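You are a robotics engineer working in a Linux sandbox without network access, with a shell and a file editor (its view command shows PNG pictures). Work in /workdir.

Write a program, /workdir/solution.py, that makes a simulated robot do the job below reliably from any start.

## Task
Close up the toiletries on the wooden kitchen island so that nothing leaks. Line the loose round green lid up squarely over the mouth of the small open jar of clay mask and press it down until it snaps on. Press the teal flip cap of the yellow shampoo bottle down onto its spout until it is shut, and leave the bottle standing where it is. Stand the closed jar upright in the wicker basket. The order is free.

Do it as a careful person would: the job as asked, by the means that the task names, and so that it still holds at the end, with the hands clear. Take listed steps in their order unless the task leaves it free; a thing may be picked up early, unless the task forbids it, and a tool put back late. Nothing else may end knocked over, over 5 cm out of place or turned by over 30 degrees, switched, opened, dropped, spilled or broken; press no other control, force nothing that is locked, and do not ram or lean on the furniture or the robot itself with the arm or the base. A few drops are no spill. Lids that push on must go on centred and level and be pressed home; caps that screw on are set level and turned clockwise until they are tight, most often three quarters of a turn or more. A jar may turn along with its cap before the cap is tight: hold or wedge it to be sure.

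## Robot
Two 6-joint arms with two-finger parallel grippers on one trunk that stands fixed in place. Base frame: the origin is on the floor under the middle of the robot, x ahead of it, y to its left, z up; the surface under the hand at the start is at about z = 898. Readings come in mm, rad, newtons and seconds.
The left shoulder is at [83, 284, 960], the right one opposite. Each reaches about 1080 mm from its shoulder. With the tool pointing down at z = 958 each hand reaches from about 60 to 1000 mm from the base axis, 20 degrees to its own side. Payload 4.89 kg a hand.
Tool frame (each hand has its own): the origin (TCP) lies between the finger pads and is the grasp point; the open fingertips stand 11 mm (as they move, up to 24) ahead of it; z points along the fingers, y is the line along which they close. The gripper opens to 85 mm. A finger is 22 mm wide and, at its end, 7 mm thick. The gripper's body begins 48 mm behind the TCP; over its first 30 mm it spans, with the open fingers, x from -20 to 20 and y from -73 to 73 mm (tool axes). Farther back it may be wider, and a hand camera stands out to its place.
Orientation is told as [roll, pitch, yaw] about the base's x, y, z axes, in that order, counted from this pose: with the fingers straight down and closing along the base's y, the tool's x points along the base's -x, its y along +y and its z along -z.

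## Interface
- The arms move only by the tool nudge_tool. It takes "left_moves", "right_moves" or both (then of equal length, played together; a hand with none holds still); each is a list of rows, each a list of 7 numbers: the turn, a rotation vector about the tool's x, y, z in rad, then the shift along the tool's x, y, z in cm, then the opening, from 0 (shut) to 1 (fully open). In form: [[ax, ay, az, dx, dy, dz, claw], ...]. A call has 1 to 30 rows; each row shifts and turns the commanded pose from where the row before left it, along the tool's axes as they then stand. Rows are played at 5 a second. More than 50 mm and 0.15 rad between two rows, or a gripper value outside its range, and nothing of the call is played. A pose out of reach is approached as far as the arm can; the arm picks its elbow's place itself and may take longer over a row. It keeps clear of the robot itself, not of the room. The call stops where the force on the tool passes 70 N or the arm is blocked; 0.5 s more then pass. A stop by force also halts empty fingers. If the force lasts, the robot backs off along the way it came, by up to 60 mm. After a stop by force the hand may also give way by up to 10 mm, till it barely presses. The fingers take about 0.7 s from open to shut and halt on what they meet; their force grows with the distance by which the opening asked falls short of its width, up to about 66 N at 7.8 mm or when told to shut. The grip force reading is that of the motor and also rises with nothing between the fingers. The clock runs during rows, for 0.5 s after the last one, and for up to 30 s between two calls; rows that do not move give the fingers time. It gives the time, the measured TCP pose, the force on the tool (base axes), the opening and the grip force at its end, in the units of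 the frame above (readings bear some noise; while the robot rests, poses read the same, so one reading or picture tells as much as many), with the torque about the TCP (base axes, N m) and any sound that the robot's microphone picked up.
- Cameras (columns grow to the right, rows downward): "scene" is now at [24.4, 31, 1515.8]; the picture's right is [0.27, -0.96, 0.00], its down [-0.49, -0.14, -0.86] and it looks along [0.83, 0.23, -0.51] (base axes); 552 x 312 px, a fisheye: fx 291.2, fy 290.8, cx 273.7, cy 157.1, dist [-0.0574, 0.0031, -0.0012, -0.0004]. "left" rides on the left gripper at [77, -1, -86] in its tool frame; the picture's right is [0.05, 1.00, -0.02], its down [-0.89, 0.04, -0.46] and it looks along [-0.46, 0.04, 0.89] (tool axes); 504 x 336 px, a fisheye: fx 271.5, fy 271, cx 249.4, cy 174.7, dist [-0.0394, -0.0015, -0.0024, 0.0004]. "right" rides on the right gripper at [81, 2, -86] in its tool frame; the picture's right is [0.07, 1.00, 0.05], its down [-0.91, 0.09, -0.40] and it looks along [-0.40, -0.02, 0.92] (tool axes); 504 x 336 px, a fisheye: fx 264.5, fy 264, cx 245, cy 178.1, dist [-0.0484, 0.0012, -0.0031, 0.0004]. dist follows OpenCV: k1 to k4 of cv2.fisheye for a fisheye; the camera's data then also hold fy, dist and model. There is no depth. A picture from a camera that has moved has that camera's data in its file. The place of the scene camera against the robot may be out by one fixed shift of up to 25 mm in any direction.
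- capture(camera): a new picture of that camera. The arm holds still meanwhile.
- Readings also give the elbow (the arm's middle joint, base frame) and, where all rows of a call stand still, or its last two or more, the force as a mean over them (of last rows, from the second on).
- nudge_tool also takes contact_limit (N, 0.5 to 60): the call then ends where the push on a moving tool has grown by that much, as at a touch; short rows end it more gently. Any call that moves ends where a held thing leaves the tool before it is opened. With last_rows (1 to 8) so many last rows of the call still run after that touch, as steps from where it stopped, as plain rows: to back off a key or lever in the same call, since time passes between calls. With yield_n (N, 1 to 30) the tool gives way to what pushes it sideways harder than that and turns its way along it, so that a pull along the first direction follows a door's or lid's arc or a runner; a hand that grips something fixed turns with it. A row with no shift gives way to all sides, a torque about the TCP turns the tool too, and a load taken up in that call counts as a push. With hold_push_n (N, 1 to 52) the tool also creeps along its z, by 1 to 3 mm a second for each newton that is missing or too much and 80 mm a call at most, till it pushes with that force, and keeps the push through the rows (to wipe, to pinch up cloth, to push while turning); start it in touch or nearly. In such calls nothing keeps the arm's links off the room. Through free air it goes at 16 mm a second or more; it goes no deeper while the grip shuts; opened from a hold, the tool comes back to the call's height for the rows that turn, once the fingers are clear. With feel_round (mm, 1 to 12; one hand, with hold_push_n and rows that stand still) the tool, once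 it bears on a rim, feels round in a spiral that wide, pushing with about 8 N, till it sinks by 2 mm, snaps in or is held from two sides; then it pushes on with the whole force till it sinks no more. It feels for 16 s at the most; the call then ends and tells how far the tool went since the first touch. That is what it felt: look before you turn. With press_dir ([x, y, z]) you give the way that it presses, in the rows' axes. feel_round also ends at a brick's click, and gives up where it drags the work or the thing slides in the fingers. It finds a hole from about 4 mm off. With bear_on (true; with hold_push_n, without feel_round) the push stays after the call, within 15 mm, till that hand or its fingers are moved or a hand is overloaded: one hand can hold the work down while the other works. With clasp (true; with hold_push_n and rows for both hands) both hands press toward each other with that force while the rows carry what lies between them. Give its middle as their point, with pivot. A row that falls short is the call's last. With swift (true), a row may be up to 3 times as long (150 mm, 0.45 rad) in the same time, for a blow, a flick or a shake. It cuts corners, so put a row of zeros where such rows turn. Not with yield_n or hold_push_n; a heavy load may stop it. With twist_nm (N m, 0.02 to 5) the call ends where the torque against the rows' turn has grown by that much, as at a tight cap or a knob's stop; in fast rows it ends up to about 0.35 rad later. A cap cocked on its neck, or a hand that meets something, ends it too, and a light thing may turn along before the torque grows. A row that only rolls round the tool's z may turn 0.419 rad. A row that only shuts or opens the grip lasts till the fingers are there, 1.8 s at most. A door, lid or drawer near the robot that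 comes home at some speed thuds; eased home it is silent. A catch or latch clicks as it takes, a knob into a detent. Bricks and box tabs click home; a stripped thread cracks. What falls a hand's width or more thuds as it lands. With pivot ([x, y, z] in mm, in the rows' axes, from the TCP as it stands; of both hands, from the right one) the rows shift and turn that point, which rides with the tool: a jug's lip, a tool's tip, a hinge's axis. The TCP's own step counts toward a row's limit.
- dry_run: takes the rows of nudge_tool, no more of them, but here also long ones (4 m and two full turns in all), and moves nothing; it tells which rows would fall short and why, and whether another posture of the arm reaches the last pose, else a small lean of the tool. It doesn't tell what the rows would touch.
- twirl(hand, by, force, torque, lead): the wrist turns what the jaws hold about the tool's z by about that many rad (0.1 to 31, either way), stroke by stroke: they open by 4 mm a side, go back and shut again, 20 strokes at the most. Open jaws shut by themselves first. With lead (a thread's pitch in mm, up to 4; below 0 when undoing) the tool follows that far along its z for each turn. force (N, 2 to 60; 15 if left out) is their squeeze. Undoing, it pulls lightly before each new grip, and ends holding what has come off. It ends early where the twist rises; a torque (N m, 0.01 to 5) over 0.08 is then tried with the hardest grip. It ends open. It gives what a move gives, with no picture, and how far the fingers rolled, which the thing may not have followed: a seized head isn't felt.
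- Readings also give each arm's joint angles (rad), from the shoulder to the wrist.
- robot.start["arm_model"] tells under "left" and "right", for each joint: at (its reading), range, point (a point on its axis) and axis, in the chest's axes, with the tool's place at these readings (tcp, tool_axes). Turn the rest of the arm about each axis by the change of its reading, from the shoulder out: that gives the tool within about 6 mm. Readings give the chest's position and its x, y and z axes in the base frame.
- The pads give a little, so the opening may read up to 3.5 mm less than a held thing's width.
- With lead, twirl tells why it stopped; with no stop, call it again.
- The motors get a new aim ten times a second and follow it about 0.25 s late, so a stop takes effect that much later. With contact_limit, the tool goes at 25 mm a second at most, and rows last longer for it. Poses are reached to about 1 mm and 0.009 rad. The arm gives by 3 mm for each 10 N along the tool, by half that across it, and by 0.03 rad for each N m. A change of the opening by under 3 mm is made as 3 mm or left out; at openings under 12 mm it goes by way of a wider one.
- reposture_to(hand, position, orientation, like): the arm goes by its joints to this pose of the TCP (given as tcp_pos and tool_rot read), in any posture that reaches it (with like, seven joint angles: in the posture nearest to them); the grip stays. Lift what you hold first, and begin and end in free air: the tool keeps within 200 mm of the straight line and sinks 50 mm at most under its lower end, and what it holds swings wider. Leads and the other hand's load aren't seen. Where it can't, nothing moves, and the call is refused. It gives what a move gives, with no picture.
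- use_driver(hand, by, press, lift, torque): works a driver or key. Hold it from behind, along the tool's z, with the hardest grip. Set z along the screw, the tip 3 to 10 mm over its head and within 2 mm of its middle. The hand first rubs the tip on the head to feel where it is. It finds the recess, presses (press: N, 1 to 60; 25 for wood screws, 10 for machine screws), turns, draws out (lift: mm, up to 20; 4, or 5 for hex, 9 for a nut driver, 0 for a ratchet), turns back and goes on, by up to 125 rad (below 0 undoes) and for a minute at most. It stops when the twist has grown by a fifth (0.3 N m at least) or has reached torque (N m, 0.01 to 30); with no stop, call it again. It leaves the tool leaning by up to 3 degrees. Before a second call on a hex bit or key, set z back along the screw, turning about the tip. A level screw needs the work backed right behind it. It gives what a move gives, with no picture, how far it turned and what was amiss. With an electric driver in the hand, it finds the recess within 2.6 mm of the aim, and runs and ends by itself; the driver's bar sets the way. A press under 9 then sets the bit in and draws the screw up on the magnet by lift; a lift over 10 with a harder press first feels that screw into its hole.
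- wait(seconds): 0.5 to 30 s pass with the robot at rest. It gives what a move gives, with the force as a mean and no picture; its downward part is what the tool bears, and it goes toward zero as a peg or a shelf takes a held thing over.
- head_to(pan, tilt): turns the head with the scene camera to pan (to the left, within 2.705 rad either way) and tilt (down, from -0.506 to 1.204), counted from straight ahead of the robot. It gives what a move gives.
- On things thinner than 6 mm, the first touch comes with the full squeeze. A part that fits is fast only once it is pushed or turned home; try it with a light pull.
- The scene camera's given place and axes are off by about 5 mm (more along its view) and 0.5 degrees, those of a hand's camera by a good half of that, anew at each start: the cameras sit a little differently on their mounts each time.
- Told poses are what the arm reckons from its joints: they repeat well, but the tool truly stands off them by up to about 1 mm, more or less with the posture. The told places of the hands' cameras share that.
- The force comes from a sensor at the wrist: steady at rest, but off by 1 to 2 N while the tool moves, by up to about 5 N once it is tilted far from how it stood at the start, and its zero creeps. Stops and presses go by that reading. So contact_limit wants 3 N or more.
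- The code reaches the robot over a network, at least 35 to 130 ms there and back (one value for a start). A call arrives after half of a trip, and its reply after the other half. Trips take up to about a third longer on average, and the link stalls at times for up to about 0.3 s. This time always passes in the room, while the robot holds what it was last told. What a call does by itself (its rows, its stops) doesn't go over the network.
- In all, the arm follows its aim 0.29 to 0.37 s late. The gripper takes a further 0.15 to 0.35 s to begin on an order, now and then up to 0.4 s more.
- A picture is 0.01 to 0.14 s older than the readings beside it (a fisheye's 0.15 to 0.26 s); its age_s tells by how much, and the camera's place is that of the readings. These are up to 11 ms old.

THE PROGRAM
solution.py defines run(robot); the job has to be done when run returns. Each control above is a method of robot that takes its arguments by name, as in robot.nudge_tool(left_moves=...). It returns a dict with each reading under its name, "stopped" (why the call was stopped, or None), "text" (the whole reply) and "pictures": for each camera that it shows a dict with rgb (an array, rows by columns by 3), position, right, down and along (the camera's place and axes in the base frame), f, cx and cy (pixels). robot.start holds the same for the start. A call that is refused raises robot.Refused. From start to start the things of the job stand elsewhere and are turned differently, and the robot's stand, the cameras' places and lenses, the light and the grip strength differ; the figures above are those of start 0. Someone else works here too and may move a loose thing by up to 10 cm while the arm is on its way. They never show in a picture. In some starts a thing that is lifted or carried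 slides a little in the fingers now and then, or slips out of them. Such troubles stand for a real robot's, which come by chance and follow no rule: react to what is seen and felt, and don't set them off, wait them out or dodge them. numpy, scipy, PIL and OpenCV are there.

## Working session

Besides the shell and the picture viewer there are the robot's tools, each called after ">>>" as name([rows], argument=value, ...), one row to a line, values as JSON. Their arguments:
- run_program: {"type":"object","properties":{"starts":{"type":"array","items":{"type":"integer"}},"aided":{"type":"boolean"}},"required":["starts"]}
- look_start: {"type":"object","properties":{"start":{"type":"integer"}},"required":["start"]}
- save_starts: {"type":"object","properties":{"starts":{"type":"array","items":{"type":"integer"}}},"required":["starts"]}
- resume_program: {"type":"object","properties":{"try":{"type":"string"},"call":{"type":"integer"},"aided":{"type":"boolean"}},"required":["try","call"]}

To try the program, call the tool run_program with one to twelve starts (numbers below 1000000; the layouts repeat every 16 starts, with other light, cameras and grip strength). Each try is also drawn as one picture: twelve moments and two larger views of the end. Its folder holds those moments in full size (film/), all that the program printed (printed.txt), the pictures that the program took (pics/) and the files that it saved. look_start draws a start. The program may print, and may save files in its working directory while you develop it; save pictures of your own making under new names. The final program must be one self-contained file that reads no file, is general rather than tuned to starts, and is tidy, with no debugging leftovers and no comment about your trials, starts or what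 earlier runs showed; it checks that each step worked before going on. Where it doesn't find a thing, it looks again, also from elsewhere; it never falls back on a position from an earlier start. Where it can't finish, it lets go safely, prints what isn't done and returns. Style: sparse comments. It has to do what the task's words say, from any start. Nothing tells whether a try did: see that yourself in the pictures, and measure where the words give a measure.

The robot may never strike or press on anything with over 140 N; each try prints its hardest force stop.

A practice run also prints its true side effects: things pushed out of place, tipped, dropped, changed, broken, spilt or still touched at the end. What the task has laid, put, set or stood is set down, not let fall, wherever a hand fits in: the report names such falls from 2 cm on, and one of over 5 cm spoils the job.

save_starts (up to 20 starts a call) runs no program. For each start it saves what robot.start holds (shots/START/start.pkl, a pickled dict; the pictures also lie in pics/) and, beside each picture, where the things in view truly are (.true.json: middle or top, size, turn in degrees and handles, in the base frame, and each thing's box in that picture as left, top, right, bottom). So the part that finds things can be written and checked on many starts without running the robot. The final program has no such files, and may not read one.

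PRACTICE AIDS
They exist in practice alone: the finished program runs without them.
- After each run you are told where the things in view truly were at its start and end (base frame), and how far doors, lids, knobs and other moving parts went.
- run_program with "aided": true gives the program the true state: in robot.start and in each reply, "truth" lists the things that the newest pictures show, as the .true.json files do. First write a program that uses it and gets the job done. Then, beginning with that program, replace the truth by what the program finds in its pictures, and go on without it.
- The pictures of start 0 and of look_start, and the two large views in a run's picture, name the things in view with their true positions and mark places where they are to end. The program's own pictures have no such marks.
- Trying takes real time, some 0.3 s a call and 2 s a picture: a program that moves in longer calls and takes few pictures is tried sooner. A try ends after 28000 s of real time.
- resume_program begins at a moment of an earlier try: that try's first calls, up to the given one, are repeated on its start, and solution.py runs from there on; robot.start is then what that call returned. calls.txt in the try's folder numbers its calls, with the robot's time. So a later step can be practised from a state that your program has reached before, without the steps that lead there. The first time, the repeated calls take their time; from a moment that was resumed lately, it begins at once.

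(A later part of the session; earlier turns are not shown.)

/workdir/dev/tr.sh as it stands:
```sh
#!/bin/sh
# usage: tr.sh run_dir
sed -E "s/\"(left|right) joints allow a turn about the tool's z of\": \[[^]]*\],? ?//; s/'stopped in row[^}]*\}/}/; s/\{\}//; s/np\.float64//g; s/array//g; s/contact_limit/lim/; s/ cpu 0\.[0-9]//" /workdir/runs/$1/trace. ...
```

```bash
cd /workdir && cp bak/final028.py solution.py; d=$(ls runs | tail -1); echo $d; F='s/ (bot|flap)\[[^]]*\] t-?[0-9.]+//g; s/ +/ /g'; sh dev/tr.sh $d | sed -E "$F" | grep -E "trial|pic|lim| r 2 " | cut -c1-130
```

```text
039_start234
1 pic -1 lid[624.0, -181.0, 945.0] t0 jar[624.0, -181.0, 921.0] t0
** trial -0.8 3 0
3 t253 r 18 {'lim': 4} [ 612.5 -187.2 920.8] F [-1.2 -0.6 -0.2] w 85.3 0 
5 t257 r 2 [ 612.4 -187.3 920.7] F [-0.9 -0.9 -0.1] w 61.2 84 
7 pic 0 lid[624.0, -180.0, 945.0] t0 jar[624.0, -180.0, 921.0] t0
11 pic 1 lid[624.0, -180.0, 945.0] t0 jar[624.0, -180.0, 921.0] t0
** trial -0.7 2 0
13 t268 r 18 {'lim': 4} [ 614. -186.1 919.8] F [-0.4 -0.5 0. ] w 85.3 0 
15 t272 r 2 [ 613.9 -186.3 919.7] F [-2. -0.9 -0.5] w 61.2 84 
17 pic 2 lid[626.0, -179.0, 946.0] t2 jar[626.0, -179.0, 922.0] t2
21 pic 3 lid[625.0, -180.0, 945.0] t0 jar[625.0, -180.0, 921.0] t0
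** trial -0.6 2 0
23 t283 r 18 {'lim': 4} [ 616.2 -184.8 920.6] F [-0.3 -0.9 -0.7] w 85.3 0 
25 t287 r 2 [ 616. -185. 920.2] F [-0.6 -1.5 -0.3] w 61.2 84 
27 pic 4 lid[630.0, -176.0, 946.0] t2 jar[629.0, -177.0, 922.0] t2
31 pic 5 lid[629.0, -177.0, 945.0] t0 jar[629.0, -177.0, 921.0] t0
** trial -0.6 2 -4
33 t298 r 18 {'lim': 4} [ 616.8 -184.2 920.7] F [ 0.1 -0.5 -0.6] w 85.3 0 
35 t302 r 2 [ 616.7 -184.7 920.6] F [-0.9 -0.6 -1. ] w 61.2 85 
37 pic 6 lid[631.0, -175.0, 946.0] t2 jar[631.0, -176.0, 922.0] t2
41 pic 7 lid[631.0, -176.0, 945.0] t0 jar[631.0, -176.0, 921.0] t0
** trial -0.5 2 -2
43 t313 r 18 {'lim': 4} [ 621. -181.5 920.5] F [-0.4 0.3 0.1] w 85.3 0 
45 t317 r 2 [ 620.8 -181.7 920.4] F [-0.1 -0.5 -0.1] w 65.9 81 
47 pic 8 lid[634.0, -174.0, 945.0] t1 jar[634.0, -174.0, 922.0] t1
51 pic 9 lid[635.0, -175.0, 945.0] t0 jar[635.0, -175.0, 921.0] t0
** trial -0.4 2 0
53 t328 r 18 {'lim': 4} [ 628.9 -178.5 920.2] F [-0.6 -1.6 -0.6] w 85.3 0 
55 t332 r 2 [ 628.5 -178.6 920.1] F [-0.3 -1.2 1.6] w 70.9 76 
57 pic 10 lid[635.0, -175.0, 945.0] t0 jar[635.0, -175.0, 921.0] t0
61 pic 11 lid[635.0, -175.0, 945.0] t0 jar[635.0, -175.0, 921.0] t0
** trial -0.4 2 -5
63 t343 r 18 {'lim': 4} [ 625.1 -180.5 920.2] F [-0.9 -0.8 -0.4] w 85.3 0 
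65 t346 r 2 [ 624.9 -180.7 920.6] F [ 0.1 -0.2 3. ] w 68.8 79 
67 pic 12 lid[635.0, -174.0, 945.0] t0 jar[635.0, -174.0, 921.0] t0
71 pic 13 lid[635.0, -174.0, 945.0] t0 jar[635.0, -174.0, 921.0] t0
** trial -0.2 1 0
72 t353 r 2 [ 631.4 -176. 988.8] F [ 0.7 -0.1 -0.7] w 85.3 0 
73 t358 r 18 {'lim': 4} [ 631.8 -175.9 918.3] F [ 0.1 -0.8 0.3] w 85.3 0 
75 t361 r 2 [ 632. -176. 918.4] F [ 0.3 -0.6 0.5] w 73.1 83 
77 pic 14 lid[635.0, -174.0, 945.0] t0 jar[635.0, -174.0, 921.0] t0
81 pic 15 lid[635.0, -174.0, 945.0] t0 jar[635.0, -174.0, 921.0] t0
** trial 0 2 0
82 t368 r 2 [ 634.9 -173.9 988. ] F [-0.9 -0.2 -0.1] w 85.3 0 
83 t373 r 18 {'lim': 4} [ 634.9 -173.8 917.5] F [0.2 0.6 0.1] w 85.3 0 
85 t376 r 2 [ 634.8 -174. 917.9] F [-0.1 0.1 0.5] w 71.3 84 
87 pic 16 lid[635.0, -174.0, 945.0] t0 jar[635.0, -174.0, 921.0] t0
91 pic 17 lid[635.0, -174.0, 945.0] t0 jar[635.0, -174.0, 921.0] t0
** trial 0 0.5 0
93 t387 r 18 {'lim': 4} [ 634.7 -174.1 915.5] F [-0.3 0.1 -0.9] w 85.0 0 
95 t391 r 2 [ 634.8 -174. 916. ] F [ 1. -0.6 -0.4] w 73.1 81 
97 pic 18 lid[635.0, -174.0, 945.0] t0 jar[635.0, -174.0, 921.0] t0
101 pic 19 lid[635.0, -174.0, 945.0] t0 jar[635.0, -174.0, 921.0] t0
```

```bash
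cd /workdir && ls dev bak runs | head -120 && wc -l dev/*.py && cat dev/build.sh
```

```text
bak:
a_geom.py
b_view.py
c_map.py
d_find.py
e_hand.py
f_job.py
f_job_pinch.py
f_job_sidegrip.py
final028.py
v018
v021
v024
v028

dev:
a_geom.py
b_view.py
base0.py
build.sh
c_map.py
caponly.py
d_find.py
data.py
dbg.py
e1.py
e2.py
e3.py
e4.py
e5.py
e_hand.py
ed.py
exp_base.py
f_job.py
faults.py
faults2.py
flap.sh
flaps.py
grips.py
held.sh
lay.py
mock.py
mont.py
mover.py
moves.py
plan.py
press.sh
rec.py
seat.py
stow.py
sumy.py
synth.py
tr.sh
x1.py
x2.py
x3.py
x4.py

runs:
003_start6
004_start6
005_start0
005_start1
005_start10
005_start11
005_start2
005_start3
005_start4
005_start5
005_start6
005_start7
005_start8
005_start9
006_start103
006_start104
006_start106
006_start109
006_start110
006_start114
006_start115
006_start12
006_start13
006_start14
006_start15
006_start16
007_start0
007_start1
007_start103
007_start106
007_start11
007_start115
007_start12
007_start13
007_start14
007_start4
007_start5
007_start6
008_start103
008_start4
009_start0
009_start103
009_start106
009_start11
009_start115
009_start13
009_start4
009_start8
010_start11
010_start6
011_start6
012_start0
012_start17
012_start18
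012_start19
012_start20
012_start21
012_start23
012_start24
012_start25
012_start26
   143 dev/a_geom.py
    72 dev/b_view.py
    50 dev/base0.py
   138 dev/c_map.py
     1 dev/caponly.py
   316 dev/d_find.py
    74 dev/data.py
    49 dev/dbg.py
    16 dev/e1.py
    38 dev/e2.py
    26 dev/e3.py
    30 dev/e4.py
    41 dev/e5.py
   292 dev/e_hand.py
     9 dev/ed.py
    19 dev/exp_base.py
   608 dev/f_job.py
    21 dev/faults.py
    21 dev/faults2.py
    26 dev/flaps.py
    12 dev/grips.py
    13 dev/lay.py
    26 dev/mock.py
    13 dev/mont.py
    27 dev/mover.py
    13 dev/moves.py
    13 dev/plan.py
    16 dev/rec.py
    20 dev/seat.py
    18 dev/stow.py
     9 dev/sumy.py
    74 dev/synth.py
    13 dev/x1.py
    13 dev/x2.py
    19 dev/x3.py
    14 dev/x4.py
  2303 total
cd /workdir; if [ "$1" = final ]; then cat dev/[a-z]_*.py > solution.py; else cat dev/[a-z]_*.py dev/dbg.py "$@" > solution.py; fi; python3 -m py_compile solution.py && wc -l solution.py
```

```bash
cd /workdir && cat dev/f_job.py
```

```text
# ---------------------------------------------------------------- the job

class Hold:
    """How a hand holds the lid or the jar: the tool's lean, and the thing's top and upward axis in the tool frame."""

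    def __init__(self, hand, name, lean, yaws=YAWS, swing=0.0):
        self.hand, self.name, self.lean, self.yaws, self.swing = hand, name, lean, yaws, swing
        self.up = tool_axes(0.0, lean)[2]
        if name == "lid":
            self.height, self.top = LID_HEIGHT, self.up * (4.4 - 11 * abs(math.sin(lean))) + (0, 0, 12.5)
        else:
            self.height, self.top = CLOSED_HEIGHT, self.up * 5 + (0, 0, 2)

    def axes(self, yaw):
        """Tool axes that keep the thing level."""
        return tool_axes(yaw, self.lean) @ turn(np.cross(self.up, tool_axes(0.0, self.lean)[2]))

    def swung(self):
        """The hold for setting down, once the hand has swung about the line of its grip."""
        if not self.swing:
            return self
        hold = Hold(self.hand, self.name, self.lean + self.swing)
        hold.height, hold.top = 46.0, self.top + 5 * (hold.up - self.up)
        return hold

    def way_up(self, place, rise):
        """The shift that lifts the thing off a place; a high lift draws toward the shoulder, to stay in reach."""
        return UP * rise - heading(self.hand.bearing(place)) * np.interp(rise, (110, 175), (0, 45))

    def rims(self):
        rims = np.concatenate([circle(-UP * depth, LID_RADIUS, 12) for depth in (0, self.height)])
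        return self.top + rims @ self.axes(0.0)


class FlapStroke:
    """One stroke that brings the flap over, with the fingers astride the cap.

    The bottle would tip before the hinge turns, so the front finger backs it while the hand rolls about that
    fingertip and the rear finger lifts the flap. A flap that lies far back would jam between closing fingers,
    so they then close only as far as to touch it, and it takes a further stroke.
    """

    JAMS, FOLDED, ROLLED = 1.8, 0.55, 0.68
    HEAD_STARTS = (0.0, 0.07, 0.14)

    def __init__(self, cap, axes, head_start):
        back, hinge, angle = heading(cap[3]), heading(cap[3] - math.pi / 2), cap[4]
        first = np.interp(angle, (1.8, 2.25, 2.6), (0.17 + head_start, head_start, 0))
        depth = np.interp(angle, (2.25, 2.6), (8, 20))
        front = cap[:3] - back * CAP_RADIUS - UP * depth
        room = OPEN - (swing(cap, UP * FLAP_TOP - back * FLAP_END) - front) @ turn(hinge * first) @ back
        if angle + head_start > self.JAMS:
            self.width, fold = OPEN - room + 2 if room > 5.5 else OPEN, 0 * UP
        else:
            self.width, fold, room = 58.0, -23 * back - 12 * UP, 24.0

        def pose(roll, width, shift=0.0):
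            rolled = turn(hinge * roll) @ axes
            tip = (-11 * np.clip(2 * axes[2, 0], -1, 1), -np.sign(axes[:, 1] @ back) * width / 2, fingertip(width))
            return front + shift - rolled @ tip, rolled

        wide, close = -back * min(room - 8, room / 2), -back * max(room / 2, min(room, 4))
        self.above = [pose(first + more, OPEN, wide + UP * (depth + rise)) for more, rise in ((0.4, 70), (0.15, 42))]
        self.astride = [pose(first, OPEN, shift)
                        for shift in (wide + UP * (depth + 11), close + UP * (depth + 6), close)]
        self.rolling = [pose(roll, self.width) for roll in np.linspace(first, self.ROLLED, 12)]
        self.folding = [pose(self.ROLLED, self.width, fold)]
        self.leaving = [pose(self.ROLLED, self.width, fold - 16 * back + UP * rise) for rise in (20, 70)]
        self.poses = self.above + self.astride + self.rolling[3::4] + self.folding + self.leaving


class Job:
    STATIONS = {"left": [(-260, 60), (-110, 250), (70, 290), (70, 60)],
                "right": [(-150, -70), (-120, -270), (90, -290), (150, -70)]}
    LEANS = {"lid": (0.0, -0.15, 0.15, -0.3, 0.3),
             "jar": (0.0, -0.2, 0.2, -0.3, -0.4, 0.4, -0.5, -0.6, 0.6, -0.7, -0.8, -0.9)}
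    FAR, NEAR = 110.0, 42.0

    def __init__(self, robot):
        readings = dict(robot.start)
        self.robot, self.heard = robot, set()
        self.hands = [Hand(robot, name, readings, self.heard) for name in HANDS]
        self.planner = Planner(self.hands)
        self.tops = self.planner.loose
        self.scales = {"lid": 1.0, "jar": 1.0}
        self.level = ROUGH_LEVEL
        self.island = self.basket = self.hold = self.tumbled = None
        self.teal = []
        self.surveys = 0
        self.shut = self.covered = self.snapped = self.stowed = False

    def undone(self):
        """The names of the steps that are left, each with its method if it can be taken yet."""
        upright = self.tumbled is None
        steps = (("shut the flip cap", self.shut_cap, self.shut),
                 ("set upright what has tumbled", self.turn_over, upright),
                 ("snap the lid on the jar", upright and self.close_jar, self.snapped),
                 ("stand the closed jar in the basket", upright and self.snapped and self.stow_jar, self.stowed))
        return [(name, step) for name, step, done in steps if not done]

    # ------------------------------------------------------------ looking round

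    def find_island(self):
        for pan, tilt in ((0.0, 0.65), (0.4, 0.8), (-0.4, 0.8)):
            self.robot.head_to(pan=pan, tilt=tilt)
            self.robot.wait(seconds=0.5)
            middle = island_middle(View(self.robot.capture(camera="scene")["pictures"]["scene"]), ROUGH_LEVEL)
            if middle is not None:
                return middle
        raise Trouble("the island is not in sight")

    def survey(self):
        """Map the island and find the things on it, each time from other places."""
        for hand in self.hands:
            self.planner.park(hand)
            hand.grip(OPEN)
        if self.island is None:
            self.island = self.find_island()
        middle = self.island + heading(2.4 * self.surveys) * (60 if self.surveys else 0)
        height = 440 if self.surveys % 2 else 500
        self.surveys += 1
        pairs = []
        for hand in self.hands:
            self.planner.make_way_for(hand)
            views = [view for x, y in self.STATIONS[hand.name]
                     for view in self.planner.pair(hand, middle + (x, y, 0), height)]
            if views:
                hand.calibrate(views)
            pairs += [Stereo(*both, ROUGH_LEVEL) for both in zip(views[::2], views[1::2])]
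        if not pairs:
            raise Trouble("the hands can't get over the island")
        self.take_stock(pairs)

    def take_stock(self, pairs):
        self.level = commonest_height(pairs)
        terrain = Terrain(pairs, self.level)
        self.basket = find_basket(terrain)
        if self.basket is not None:
            walls = abs(self.basket - 2) < 5
            terrain.heights[walls] = np.fmax(terrain.heights[walls], np.nanmedian(terrain.heights[walls]))
        self.teal = teal_places(pairs, self.level)

        def likeliest(find, height):
            finds = [find(pair.views, at_height(pair.eye, self.level + height), 330) for pair in pairs]
            for _, found in sorted(finds, key=lambda find: -find[0]):
                if found is not None and abs(terrain.height_at(found) - height + 3) < 27:
                    return found[:3]
            return None

        tops, tumbled = {"jar": likeliest(find_lid, CLOSED_HEIGHT)}, None
        if tops["jar"] is None:
            tops = {"jar": likeliest(find_jar, JAR_HEIGHT), "lid": likeliest(find_lid, LID_HEIGHT)}
            if tops["lid"] is None:
                tops["lid"] = tumbled = find_upturned_lid(pairs, self.level)
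            if tops["lid"] is None and self.snapped:
                tumbled = find_fallen_jar(pairs, terrain)
                tops = {"jar": tumbled}
        self.tumbled = tumbled if tumbled is not None and tumbled[4] > 1 else None
        self.covered = "lid" not in tops
        self.snapped &= self.covered
        self.tops.clear()
        self.tops.update({name: top[:3] for name, top in tops.items() if top is not None})
        for top in self.tops.values():
            terrain = terrain.trimmed(top, 62, 85)
        self.planner.terrain = terrain

    def top_of(self, name):
        if name not in self.tops:
            raise Trouble(f"the {name} is not in sight")
        return self.tops[name]

    def look(self, hand):
        """A picture; of what the hand holds, the place in the fingers is measured anew and then ruled out."""
        view, hold = hand.picture(), self.hold
        if hold:
            tcp, axes = view.tool
            if (hold.name == "lid" or self.covered) and self.tumbled is None:
                lid = measure_lid([view], tcp + axes @ hold.top, self.scales["lid"], tilt=0.2)
                if lid is None:
                    raise Trouble(f"the {hold.name} is not in the fingers as it should be")
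                hold.top, hold.up = (lid[:3] - tcp) @ axes, turn([lid[4], -lid[3], 0])[:, 2] @ axes
                hand.load = hold.rims()
            view.hide(tcp + hand.load @ axes.T)
        return view

    def sight(self, views, name, reach=0, freedom=0.001):
        """Find the lid or the jar in these views, within reach of its known place. Returns how far off it was."""
        top, shows = self.tops[name], "lid" if self.covered else name
        measure, find = (measure_lid, find_lid) if shows == "lid" else (measure_jar, find_jar)
        if self.tumbled is not None:
            found = measure_tumbled(views, [*top, *self.tumbled[3:]])[1]
        else:
            found = measure(views, top, self.scales[shows], freedom)
            if found is None and shows == "lid":
                found = measure(views, top, self.scales[shows], freedom, tilt=0.2)
            if found is None and reach:
                found = find(views, top, reach)[1]
            if found is not None and len(views) > 1:
                self.scales[shows] = found[-1]
        if found is None or self.planner.terrain.height_at(found) > 40:
            return None
        self.tops[name] = found[:3]
        return flat_distance(found, top)

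    def seek(self, hand, name):
        """Look for a thing that has been moved, from over its last place and from round about."""
        for place in (self.tops[name], *circle(self.tops[name], 90, 3)):
            back = heading(hand.bearing(place))
            eyes = [place + UP * height - back * by for by in (0, 60, 130) for height in (320, 390, 460)]
            cost, tcps, axes = self.planner.viewpoints(hand, place, eyes)
            if np.isfinite(cost):
                self.planner.travel(hand, tcps[0], axes)
                if self.sight([self.look(hand)], name, 200) is not None:
                    return
        raise Trouble(f"the {name} is no longer where it was")

    # ------------------------------------------------------------ choosing holds and places

    def best_pose(self, hold, tops, loaded, rise=FAR, extra=0.0, at=()):
        """The best way to have the held thing's top at one of these places, coming from above: cost, top, yaw."""
        yaws = YAWS if loaded else hold.yaws
        tops, axes = np.reshape(tops, (-1, 3)), hold.axes(yaws)
        if not len(tops):
            return np.inf, None, None
        way = np.outer((0, 0.3, 0.65, 1), hold.way_up(tops[0], rise))
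        tcps = (tops[:, None] - axes @ hold.top).reshape(-1, 1, 3) + way
        costs = self.planner.rate(hold.hand, tcps, np.tile(axes, (len(tops), 1, 1)), width=OPEN, alone=True,
                                  load=hold.rims() if loaded else [], at=(hold.name, *at))
        costs = costs.reshape(len(tops), -1) + np.reshape(extra, (-1, 1))
        place, yaw = np.unravel_index(np.argmin(costs), costs.shape)
        return costs[place, yaw], tops[place], yaws[yaw]

    def best_hold(self, name, tops, holds=None, **how):
        """The best hold for taking the thing to one of these places, or None if no hand can."""
        holds = holds or [Hold(hand, name, lean) for hand in self.hands for lean in self.LEANS[name]]
        costs = []
        for hold in holds:
            cost = self.best_pose(hold, self.top_of(name), False)[0] + abs(hold.lean) * (150 if name == "lid" else 40)
            costs.append(cost + self.best_pose(hold.swung(), tops, True, **how)[0] if np.isfinite(cost) else cost)
        return holds[np.argmin(costs)] if np.isfinite(min(costs)) else None

    def free_places(self, height, *shunned):
        """Roomy places on the island that both hands reach."""
        terrain = self.planner.terrain
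        free = (terrain.inland > 90) & (terrain.distance(terrain.grid + UP * 20) > 80)
        for hand in self.hands:
            free &= flat_distance(terrain.grid, hand.arm.base) < 800
        for place in (*self.tops.values(), *shunned):
            free &= flat_distance(terrain.grid, place) > 110
        if self.basket is not None:
            free &= self.basket < 0
        return np.array([at_height(place, self.level + height) for place in terrain.grid[::4, ::4][free[::4, ::4]]])

    # ------------------------------------------------------------ taking and setting down

    def close_in(self, hold, name, stations):
        """Come up to the lid or the jar, looking from far and from near and following it if it is moved."""
        hand = hold.hand
        self.planner.make_way_for(hand)
        for _ in range(6):
            cost, _, yaw = self.best_pose(hold, self.tops[name], hold is self.hold, at=(name,))
            if np.isinf(cost):
                raise Trouble(f"the hand has no room at the {name}")
            self.planner.travel(hand, *stations(yaw)[0])
            first = self.look(hand)
            off = self.sight([first], name, 150)
            if off is None:
                self.seek(hand, name)
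            elif off < 12:
                far, near = stations(yaw)
                if hand.follow([near], 5, contact_limit=8):
                    raise Trouble(f"the hand met something on its way to the {name}")
                second = self.look(hand)
                off = self.sight([second], name)
                if off is not None and off < 4 and self.sight([first, second], name, freedom=0.01) is not None:
                    return yaw
                hand.follow([far], 20)
        raise Trouble(f"the {name} does not stay in sight")

    def grasp(self, hold):
        hand, name = hold.hand, hold.name

        def stations(yaw):
            axes = hold.axes(yaw)
            return [(self.tops[name] - axes @ hold.top + UP * rise, axes) for rise in (self.FAR, self.NEAR)]

        axes = hold.axes(self.close_in(hold, name, stations))
        tcp = self.tops[name] - axes @ hold.top
        if name == "lid" and self.tops[name][2] < self.level + 30:
            # The open fingers feel for the surface, then rise by what they grow in shutting.
            growth = (fingertip(2 * LID_RADIUS) - fingertip(OPEN) + 1) * UP
            touched = hand.follow([(tcp + UP * 20, axes), (tcp - growth - UP * 8, axes)], 2, contact_limit=4)
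            if not touched or hand.pose()[0][2] > (tcp - growth)[2] + 5:
                raise Trouble("the fingers did not come down beside the lid")
            hand.shift(growth)
        elif hand.follow([(tcp + UP * 30, axes), (tcp, axes)], 3, contact_limit=4):
            raise Trouble(f"the fingers did not come down beside the {name}")
        hand.grip(0.0 if name == "lid" or self.covered else 2 * JAR_RADIUS * self.scales["jar"] - 5)
        if not hand.grips():
            raise Trouble(f"the fingers missed the {name}")
        hold.top = (self.tops.pop(name) - hand.pose()[0]) @ axes * (1, 0, 1)
        self.hold, hand.load = hold, hold.rims()

    def take(self, plan):
        """Lift the lid or the jar and return the hold. If it has slid in the fingers, put it back and take it anew."""
        hand, name = plan.hand, plan.name
        for _ in range(5):
            hold = copy.copy(plan)
            self.grasp(hold)
            tcp, axes = hand.pose()
            top = hold.top
            if hand.shift(UP * self.FAR, 12):
                raise Trouble(f"the {name} did not come up")
            view = self.look(hand)
            if self.covered and measure_jar([view], tcp + axes @ top - UP * (CLOSED_HEIGHT - JAR_HEIGHT)) is not None:
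                self.tops["jar"], self.covered, self.snapped = tcp + axes @ top, False, False
                hold.name, hold.height = "lid", LID_HEIGHT
                raise Trouble("the lid came off the jar")
            if np.linalg.norm(hold.top - top) < (2.5 if name == "lid" else 6):
                return hold
            if not hand.follow([(tcp + UP * 22, axes)], 15):
                hand.follow([(tcp, axes)], 2, contact_limit=4)
            if not hand.grips():
                raise Trouble(f"the {name} slipped out of the fingers")
            self.let_go()
            hand.rise_to(tcp[2] + self.FAR)
        raise Trouble(f"the {name} keeps sliding in the fingers")

    def let_go(self):
        hold, self.hold = self.hold, None
        tcp, axes = hold.hand.pose()
        hold.hand.grip(OPEN)
        hold.hand.load = []
        self.tops["jar" if self.covered else hold.name] = tcp + axes @ hold.top

    def set_down(self, tops, rise=FAR, extra=0.0):
        hold, hand = self.hold, self.hold.hand
        cost, top, yaw = self.best_pose(hold, tops, True, rise, extra)
        if np.isinf(cost):
            raise Trouble(f"there is no room to set the {hold.name} down")

        def over(height):
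            return top - hold.axes(yaw) @ hold.top + hold.way_up(top, height), hold.axes(yaw)

        self.planner.travel(hand, *over(rise))
        self.look(hand)
        if hand.follow([over(rise), over(20)], 5, contact_limit=6):
            raise Trouble(f"the {hold.name} met something on its way down")
        self.look(hand)
        if not hand.follow([over(15), over(-14)], 2, contact_limit=4):
            raise Trouble(f"the {hold.name} found nothing to stand on")
        self.let_go()
        hand.follow([over(30), over(rise)], 15)
        if self.tumbled is None and self.sight([self.look(hand)], hold.name, 60) is None:
            raise Trouble(f"the {hold.name} does not stand where it was set")

    def bring_out_jar(self):
        places = self.free_places(CLOSED_HEIGHT)
        hold = self.best_hold("jar", places)
        if hold is None:
            raise Trouble("no hand can get at the jar")
        self.take(hold)
        self.set_down(places)

    def turn_over(self):
        """Give what has tumbled a good quarter turn, from which the lid topples on; lacking room, bring it out."""
        name, (way, tilt) = "jar" if self.covered else "lid", self.tumbled[3:5]
        by = 1.85 if name == "lid" else min(tilt, math.pi - ON_ITS_SIDE)
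        for share, steepest in ((1, 1.11), (0, 1.8)):
            holds = [Hold(hand, name, lean, YAWS if tilt > 2.3 else np.array([yaw]), share * swing)
                     for hand in self.hands for yaw, swing in ((way, by), (way + math.pi, -by))
                     for lean in np.arange(-1.05, 0.7, 0.1) if abs(lean + swing) < steepest]
            places = self.free_places(holds[0].swung().height)
            plan = self.best_hold(name, places, holds)
            if plan:
                self.hold = self.take(plan).swung()
                self.set_down(places)
                self.survey()
                return
        raise Trouble(f"no hand can get at the {name}")

    # ------------------------------------------------------------ the lid

    def put_lid_on(self):
        if not self.best_hold("lid", self.top_of("jar"), at=("jar",)):
            self.bring_out_jar()
        plan = self.best_hold("lid", self.top_of("jar"), at=("jar",))
        if plan is None:
            raise Trouble("no hand can take the lid to the jar")
        hold = self.take(plan)
        hand = hold.hand
        for tries_left in (3, 2, 1, 0):
            if self.seat_lid(hold) or not tries_left:
                break
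            hand.rise_to(hand.pose()[0][2] + 80)
        self.covered, self.snapped = True, hand.press_home("snap", (8,))
        self.let_go()
        hand.rise_to(hand.pose()[0][2] + 85)

    def seat_lid(self, hold):
        """Line the lid up over the mouth and lower it. Returns whether it went down round the rim."""
        hand = hold.hand

        def over(yaw, gap, aside=0.0):
            axes = hold.axes(yaw)
            return self.tops["jar"] + UP * (LID_HEIGHT + gap) + heading(yaw) * aside - axes @ hold.top, axes

        def stations(yaw):
            # Held aside as far as there is room, the lid hides less of the jar.
            for aside in (48, 36, 24, 12, 0):
                poses = [over(yaw, self.FAR, 1.3 * aside), over(yaw, 20, aside)]
                tcps = np.linspace(poses[0][0], poses[1][0], 4)
                if self.planner.rate(hand, tcps[None], poses[0][1][None], at=("jar",))[0] < 70:
                    break
            return poses

        def sunk(depth):
            return hand.pose()[0][2] < over(yaw, -depth)[0][2] or "snap" in self.heard

        yaw = self.close_in(hold, "jar", stations)
        hand.follow([over(yaw, 16), over(yaw, 5)], 4, contact_limit=5)
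        hand.true_up(over(yaw, 5)[0])
        self.heard.discard("snap")
        if not hand.shift(-UP * 17, 1.5, contact_limit=4):
            raise Trouble("the lid did not meet the jar")
        if not sunk(5.3):
            hand.stay(1, hold_push_n=8, feel_round=3, press_dir=(-hand.aim[1][2]).tolist())
        return sunk(3.3)

    def press_lid(self):
        def pressing(axes):
            return pressing_poses(self.top_of("jar"), axes)

        hand, choice = self.planner.begin(pressing, YAWS, width=0.0, at=("jar",))
        if self.lid_lies_level(hand):
            snapped = hand.press_with_tips(pressing(*choice), "snap")
            self.snapped = self.lid_lies_level(hand) and snapped

    def lid_lies_level(self, hand):
        lid = measure_lid([hand.picture()], self.tops["jar"], self.scales["lid"], tilt=0.2)
        if lid is None or flat_distance(lid, self.tops["jar"]) > 12:
            raise Trouble("the jar is no longer where it was")
        self.tops["jar"] = lid[:3]
        return np.hypot(*lid[3:5]) < 0.07

    def close_jar(self):
        if not self.covered:
            self.put_lid_on()
        if not self.snapped:
            self.press_lid()
        if not self.snapped:
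            # Without a snap, lifting the jar by its lid shows whether that is fast.
            self.bring_out_jar()
            self.snapped = True

    # ------------------------------------------------------------ the basket

    def stow_jar(self):
        if self.basket is None:
            raise Trouble("the basket is not in sight")
        inset = self.basket[::2, ::2]
        places = self.planner.terrain.grid[::2, ::2][inset > 68] + UP * (CLOSED_HEIGHT + 3)
        how = {"rise": 175.0, "extra": np.maximum(110 - inset[inset > 68], 0) / 4}
        if not self.best_hold("jar", places, **how):
            self.bring_out_jar()
        hold = self.best_hold("jar", places, **how)
        if hold is None:
            raise Trouble("no hand can take the jar to the basket")
        self.take(hold)
        self.set_down(places, **how)
        if not shows_wicker(hold.hand.picture(), self.tops["jar"] - UP * CLOSED_HEIGHT):
            self.survey()
        inside = self.basket is not None and self.basket[self.planner.terrain.cell(self.top_of("jar"))] > 0
        self.stowed = inside and self.snapped and self.tumbled is None

    # ------------------------------------------------------------ the flip cap

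    def view_cap(self):
        """Measure the cap from above and then along its hinge."""
        for place in self.teal:
            hand = min(self.hands, key=lambda hand: flat_distance(hand.arm.base, place))
            self.planner.make_way_for(hand)
            back, views, cap = -heading(hand.bearing(place)), [], None
            eyes = [place + UP * up + back * by for by in (30, 80, 140) for up in (220, 280)]
            while len(views) < 2:
                cost, tcps, axes = self.planner.viewpoints(hand, place, eyes)
                if np.isinf(cost):
                    break
                self.planner.travel(hand, tcps[0], axes)
                views.append(hand.picture())
                cap = find_cap(views, place, 20)
                if cap is None:
                    break
                side = heading(cap[3] + math.pi / 2)
                side *= np.sign(side @ back)
                eyes = [place + UP * up + side * by for by in (150, -150) for up in (110, 160, 220)]
            if cap is not None and self.planner.terrain.height_at(cap) > DECK_HEIGHT / 2:
                return fit(cap_shape, cap, [10, 10, 3, 0.2, 0.4, 0.02], views, (3.0, 2.0))[0]
        raise Trouble("the flip cap is not in sight")

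    def recheck_cap(self, hand, cap, tolerance=0.3):
        """Bring the cap's place up to date, and its flap's angle if that is out by more than the tolerance."""
        seen = measure_flap(hand.picture(), cap)
        if seen is None or flat_distance(seen, cap) > 8:
            raise Trouble("the shampoo bottle is no longer where it was")
        cap[:2] = seen[:2]
        if abs(seen[4] - cap[4]) > tolerance:
            cap[4] = seen[4]

    def go_to_cap(self, cap, width, path, yaws, *options):
        terrain = self.planner.terrain.trimmed(cap[:3] + heading(cap[3]) * 14, 66, DECK_HEIGHT + 65, DECK_HEIGHT - 70)
        hand, choice = self.planner.begin(path, cap[3] + yaws, *options, width=width, terrain=terrain)
        self.recheck_cap(hand, cap)
        return hand, choice

    def fold_flap(self, cap):
        hand, choice = self.go_to_cap(cap, OPEN, lambda *choice: FlapStroke(cap, *choice).poses,
                                      YAWS[6::12], FlapStroke.HEAD_STARTS)

        def move(poses):
            if hand.follow(poses, 4, contact_limit=8):
                raise Trouble("the hand met something at the flip cap")

        move(FlapStroke(cap, *choice).above)
        self.recheck_cap(hand, cap)
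        stroke = FlapStroke(cap, *choice)
        move(stroke.astride)
        self.recheck_cap(hand, cap)
        hand.grip(stroke.width)
        move(stroke.rolling)
        hand.follow(stroke.folding, 3, contact_limit=6)
        hand.grip(OPEN)
        hand.follow(stroke.leaving, 8)
        self.recheck_cap(hand, cap, 0)

    def press_flap(self, cap):
        def pressing(axes):
            back = heading(cap[3])
            return pressing_poses(cap[:3] - 15 * back + UP * (FLAP_TOP + 2), axes, 18 * back)

        hand, choice = self.go_to_cap(cap, 0.0, pressing, YAWS)
        if cap[4] < FlapStroke.FOLDED:
            clicked = hand.press_with_tips(pressing(*choice), "click")
            self.recheck_cap(hand, cap, 0)
            self.shut = clicked and cap[4] < 0.25

    def shut_cap(self):
        cap = self.view_cap()
        for _ in range(6):
            if cap[4] < FlapStroke.FOLDED:
                self.press_flap(cap)
            else:
                self.heard.discard("click")
                self.fold_flap(cap)
            if self.shut:
                return
        raise Trouble("the flip cap did not click shut")

    # ------------------------------------------------------------ getting out of trouble

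    def still_holds(self):
        if self.hold and not self.hold.hand.grips():
            self.hold.hand.load, self.hold = [], None
        return self.hold is not None

    def back_off(self):
        """Lift the hands clear and set down whatever is still held."""
        for hand in self.hands:
            if hand.width() > 5 and not (self.still_holds() and self.hold.hand is hand):
                hand.grip(OPEN)
            z = hand.pose()[0][2]
            if z < self.level + 300:
                hand.rise_to(max(z + 50, self.level + 190))
        for _ in range(3):
            if self.still_holds():
                with contextlib.suppress(Trouble):
                    self.set_down(self.free_places(self.hold.height, self.hold.hand.aim[0]))
        if self.still_holds():
            hand = self.hold.hand
            z = hand.pose()[0][2]
            hand.shift(UP * (self.level - z), 4, contact_limit=4)
            self.let_go()
            hand.rise_to(z)


def run(robot):
    job = Job(robot)
    mishaps = (Trouble, robot.Refused, ValueError)
    attempts, lost = collections.Counter(), True
    while ready := [(name, step) for name, step in job.undone() if step and attempts[name] < 6]:
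        name, step = ready[0]
        try:
            if lost:
                job.survey()
            else:
                step()
                attempts[name] += 1
            lost = False
        except mishaps as trouble:
            print(f"Trouble in trying to {name}: {trouble}")
            attempts[name] += 1
            lost = True
            with contextlib.suppress(*mishaps):
                job.back_off()
    for hand in job.hands:
        with contextlib.suppress(*mishaps):
            job.planner.park(hand)
    print("Not done: " + "; ".join(name for name, _ in job.undone()) if job.undone() else "Done.")
```

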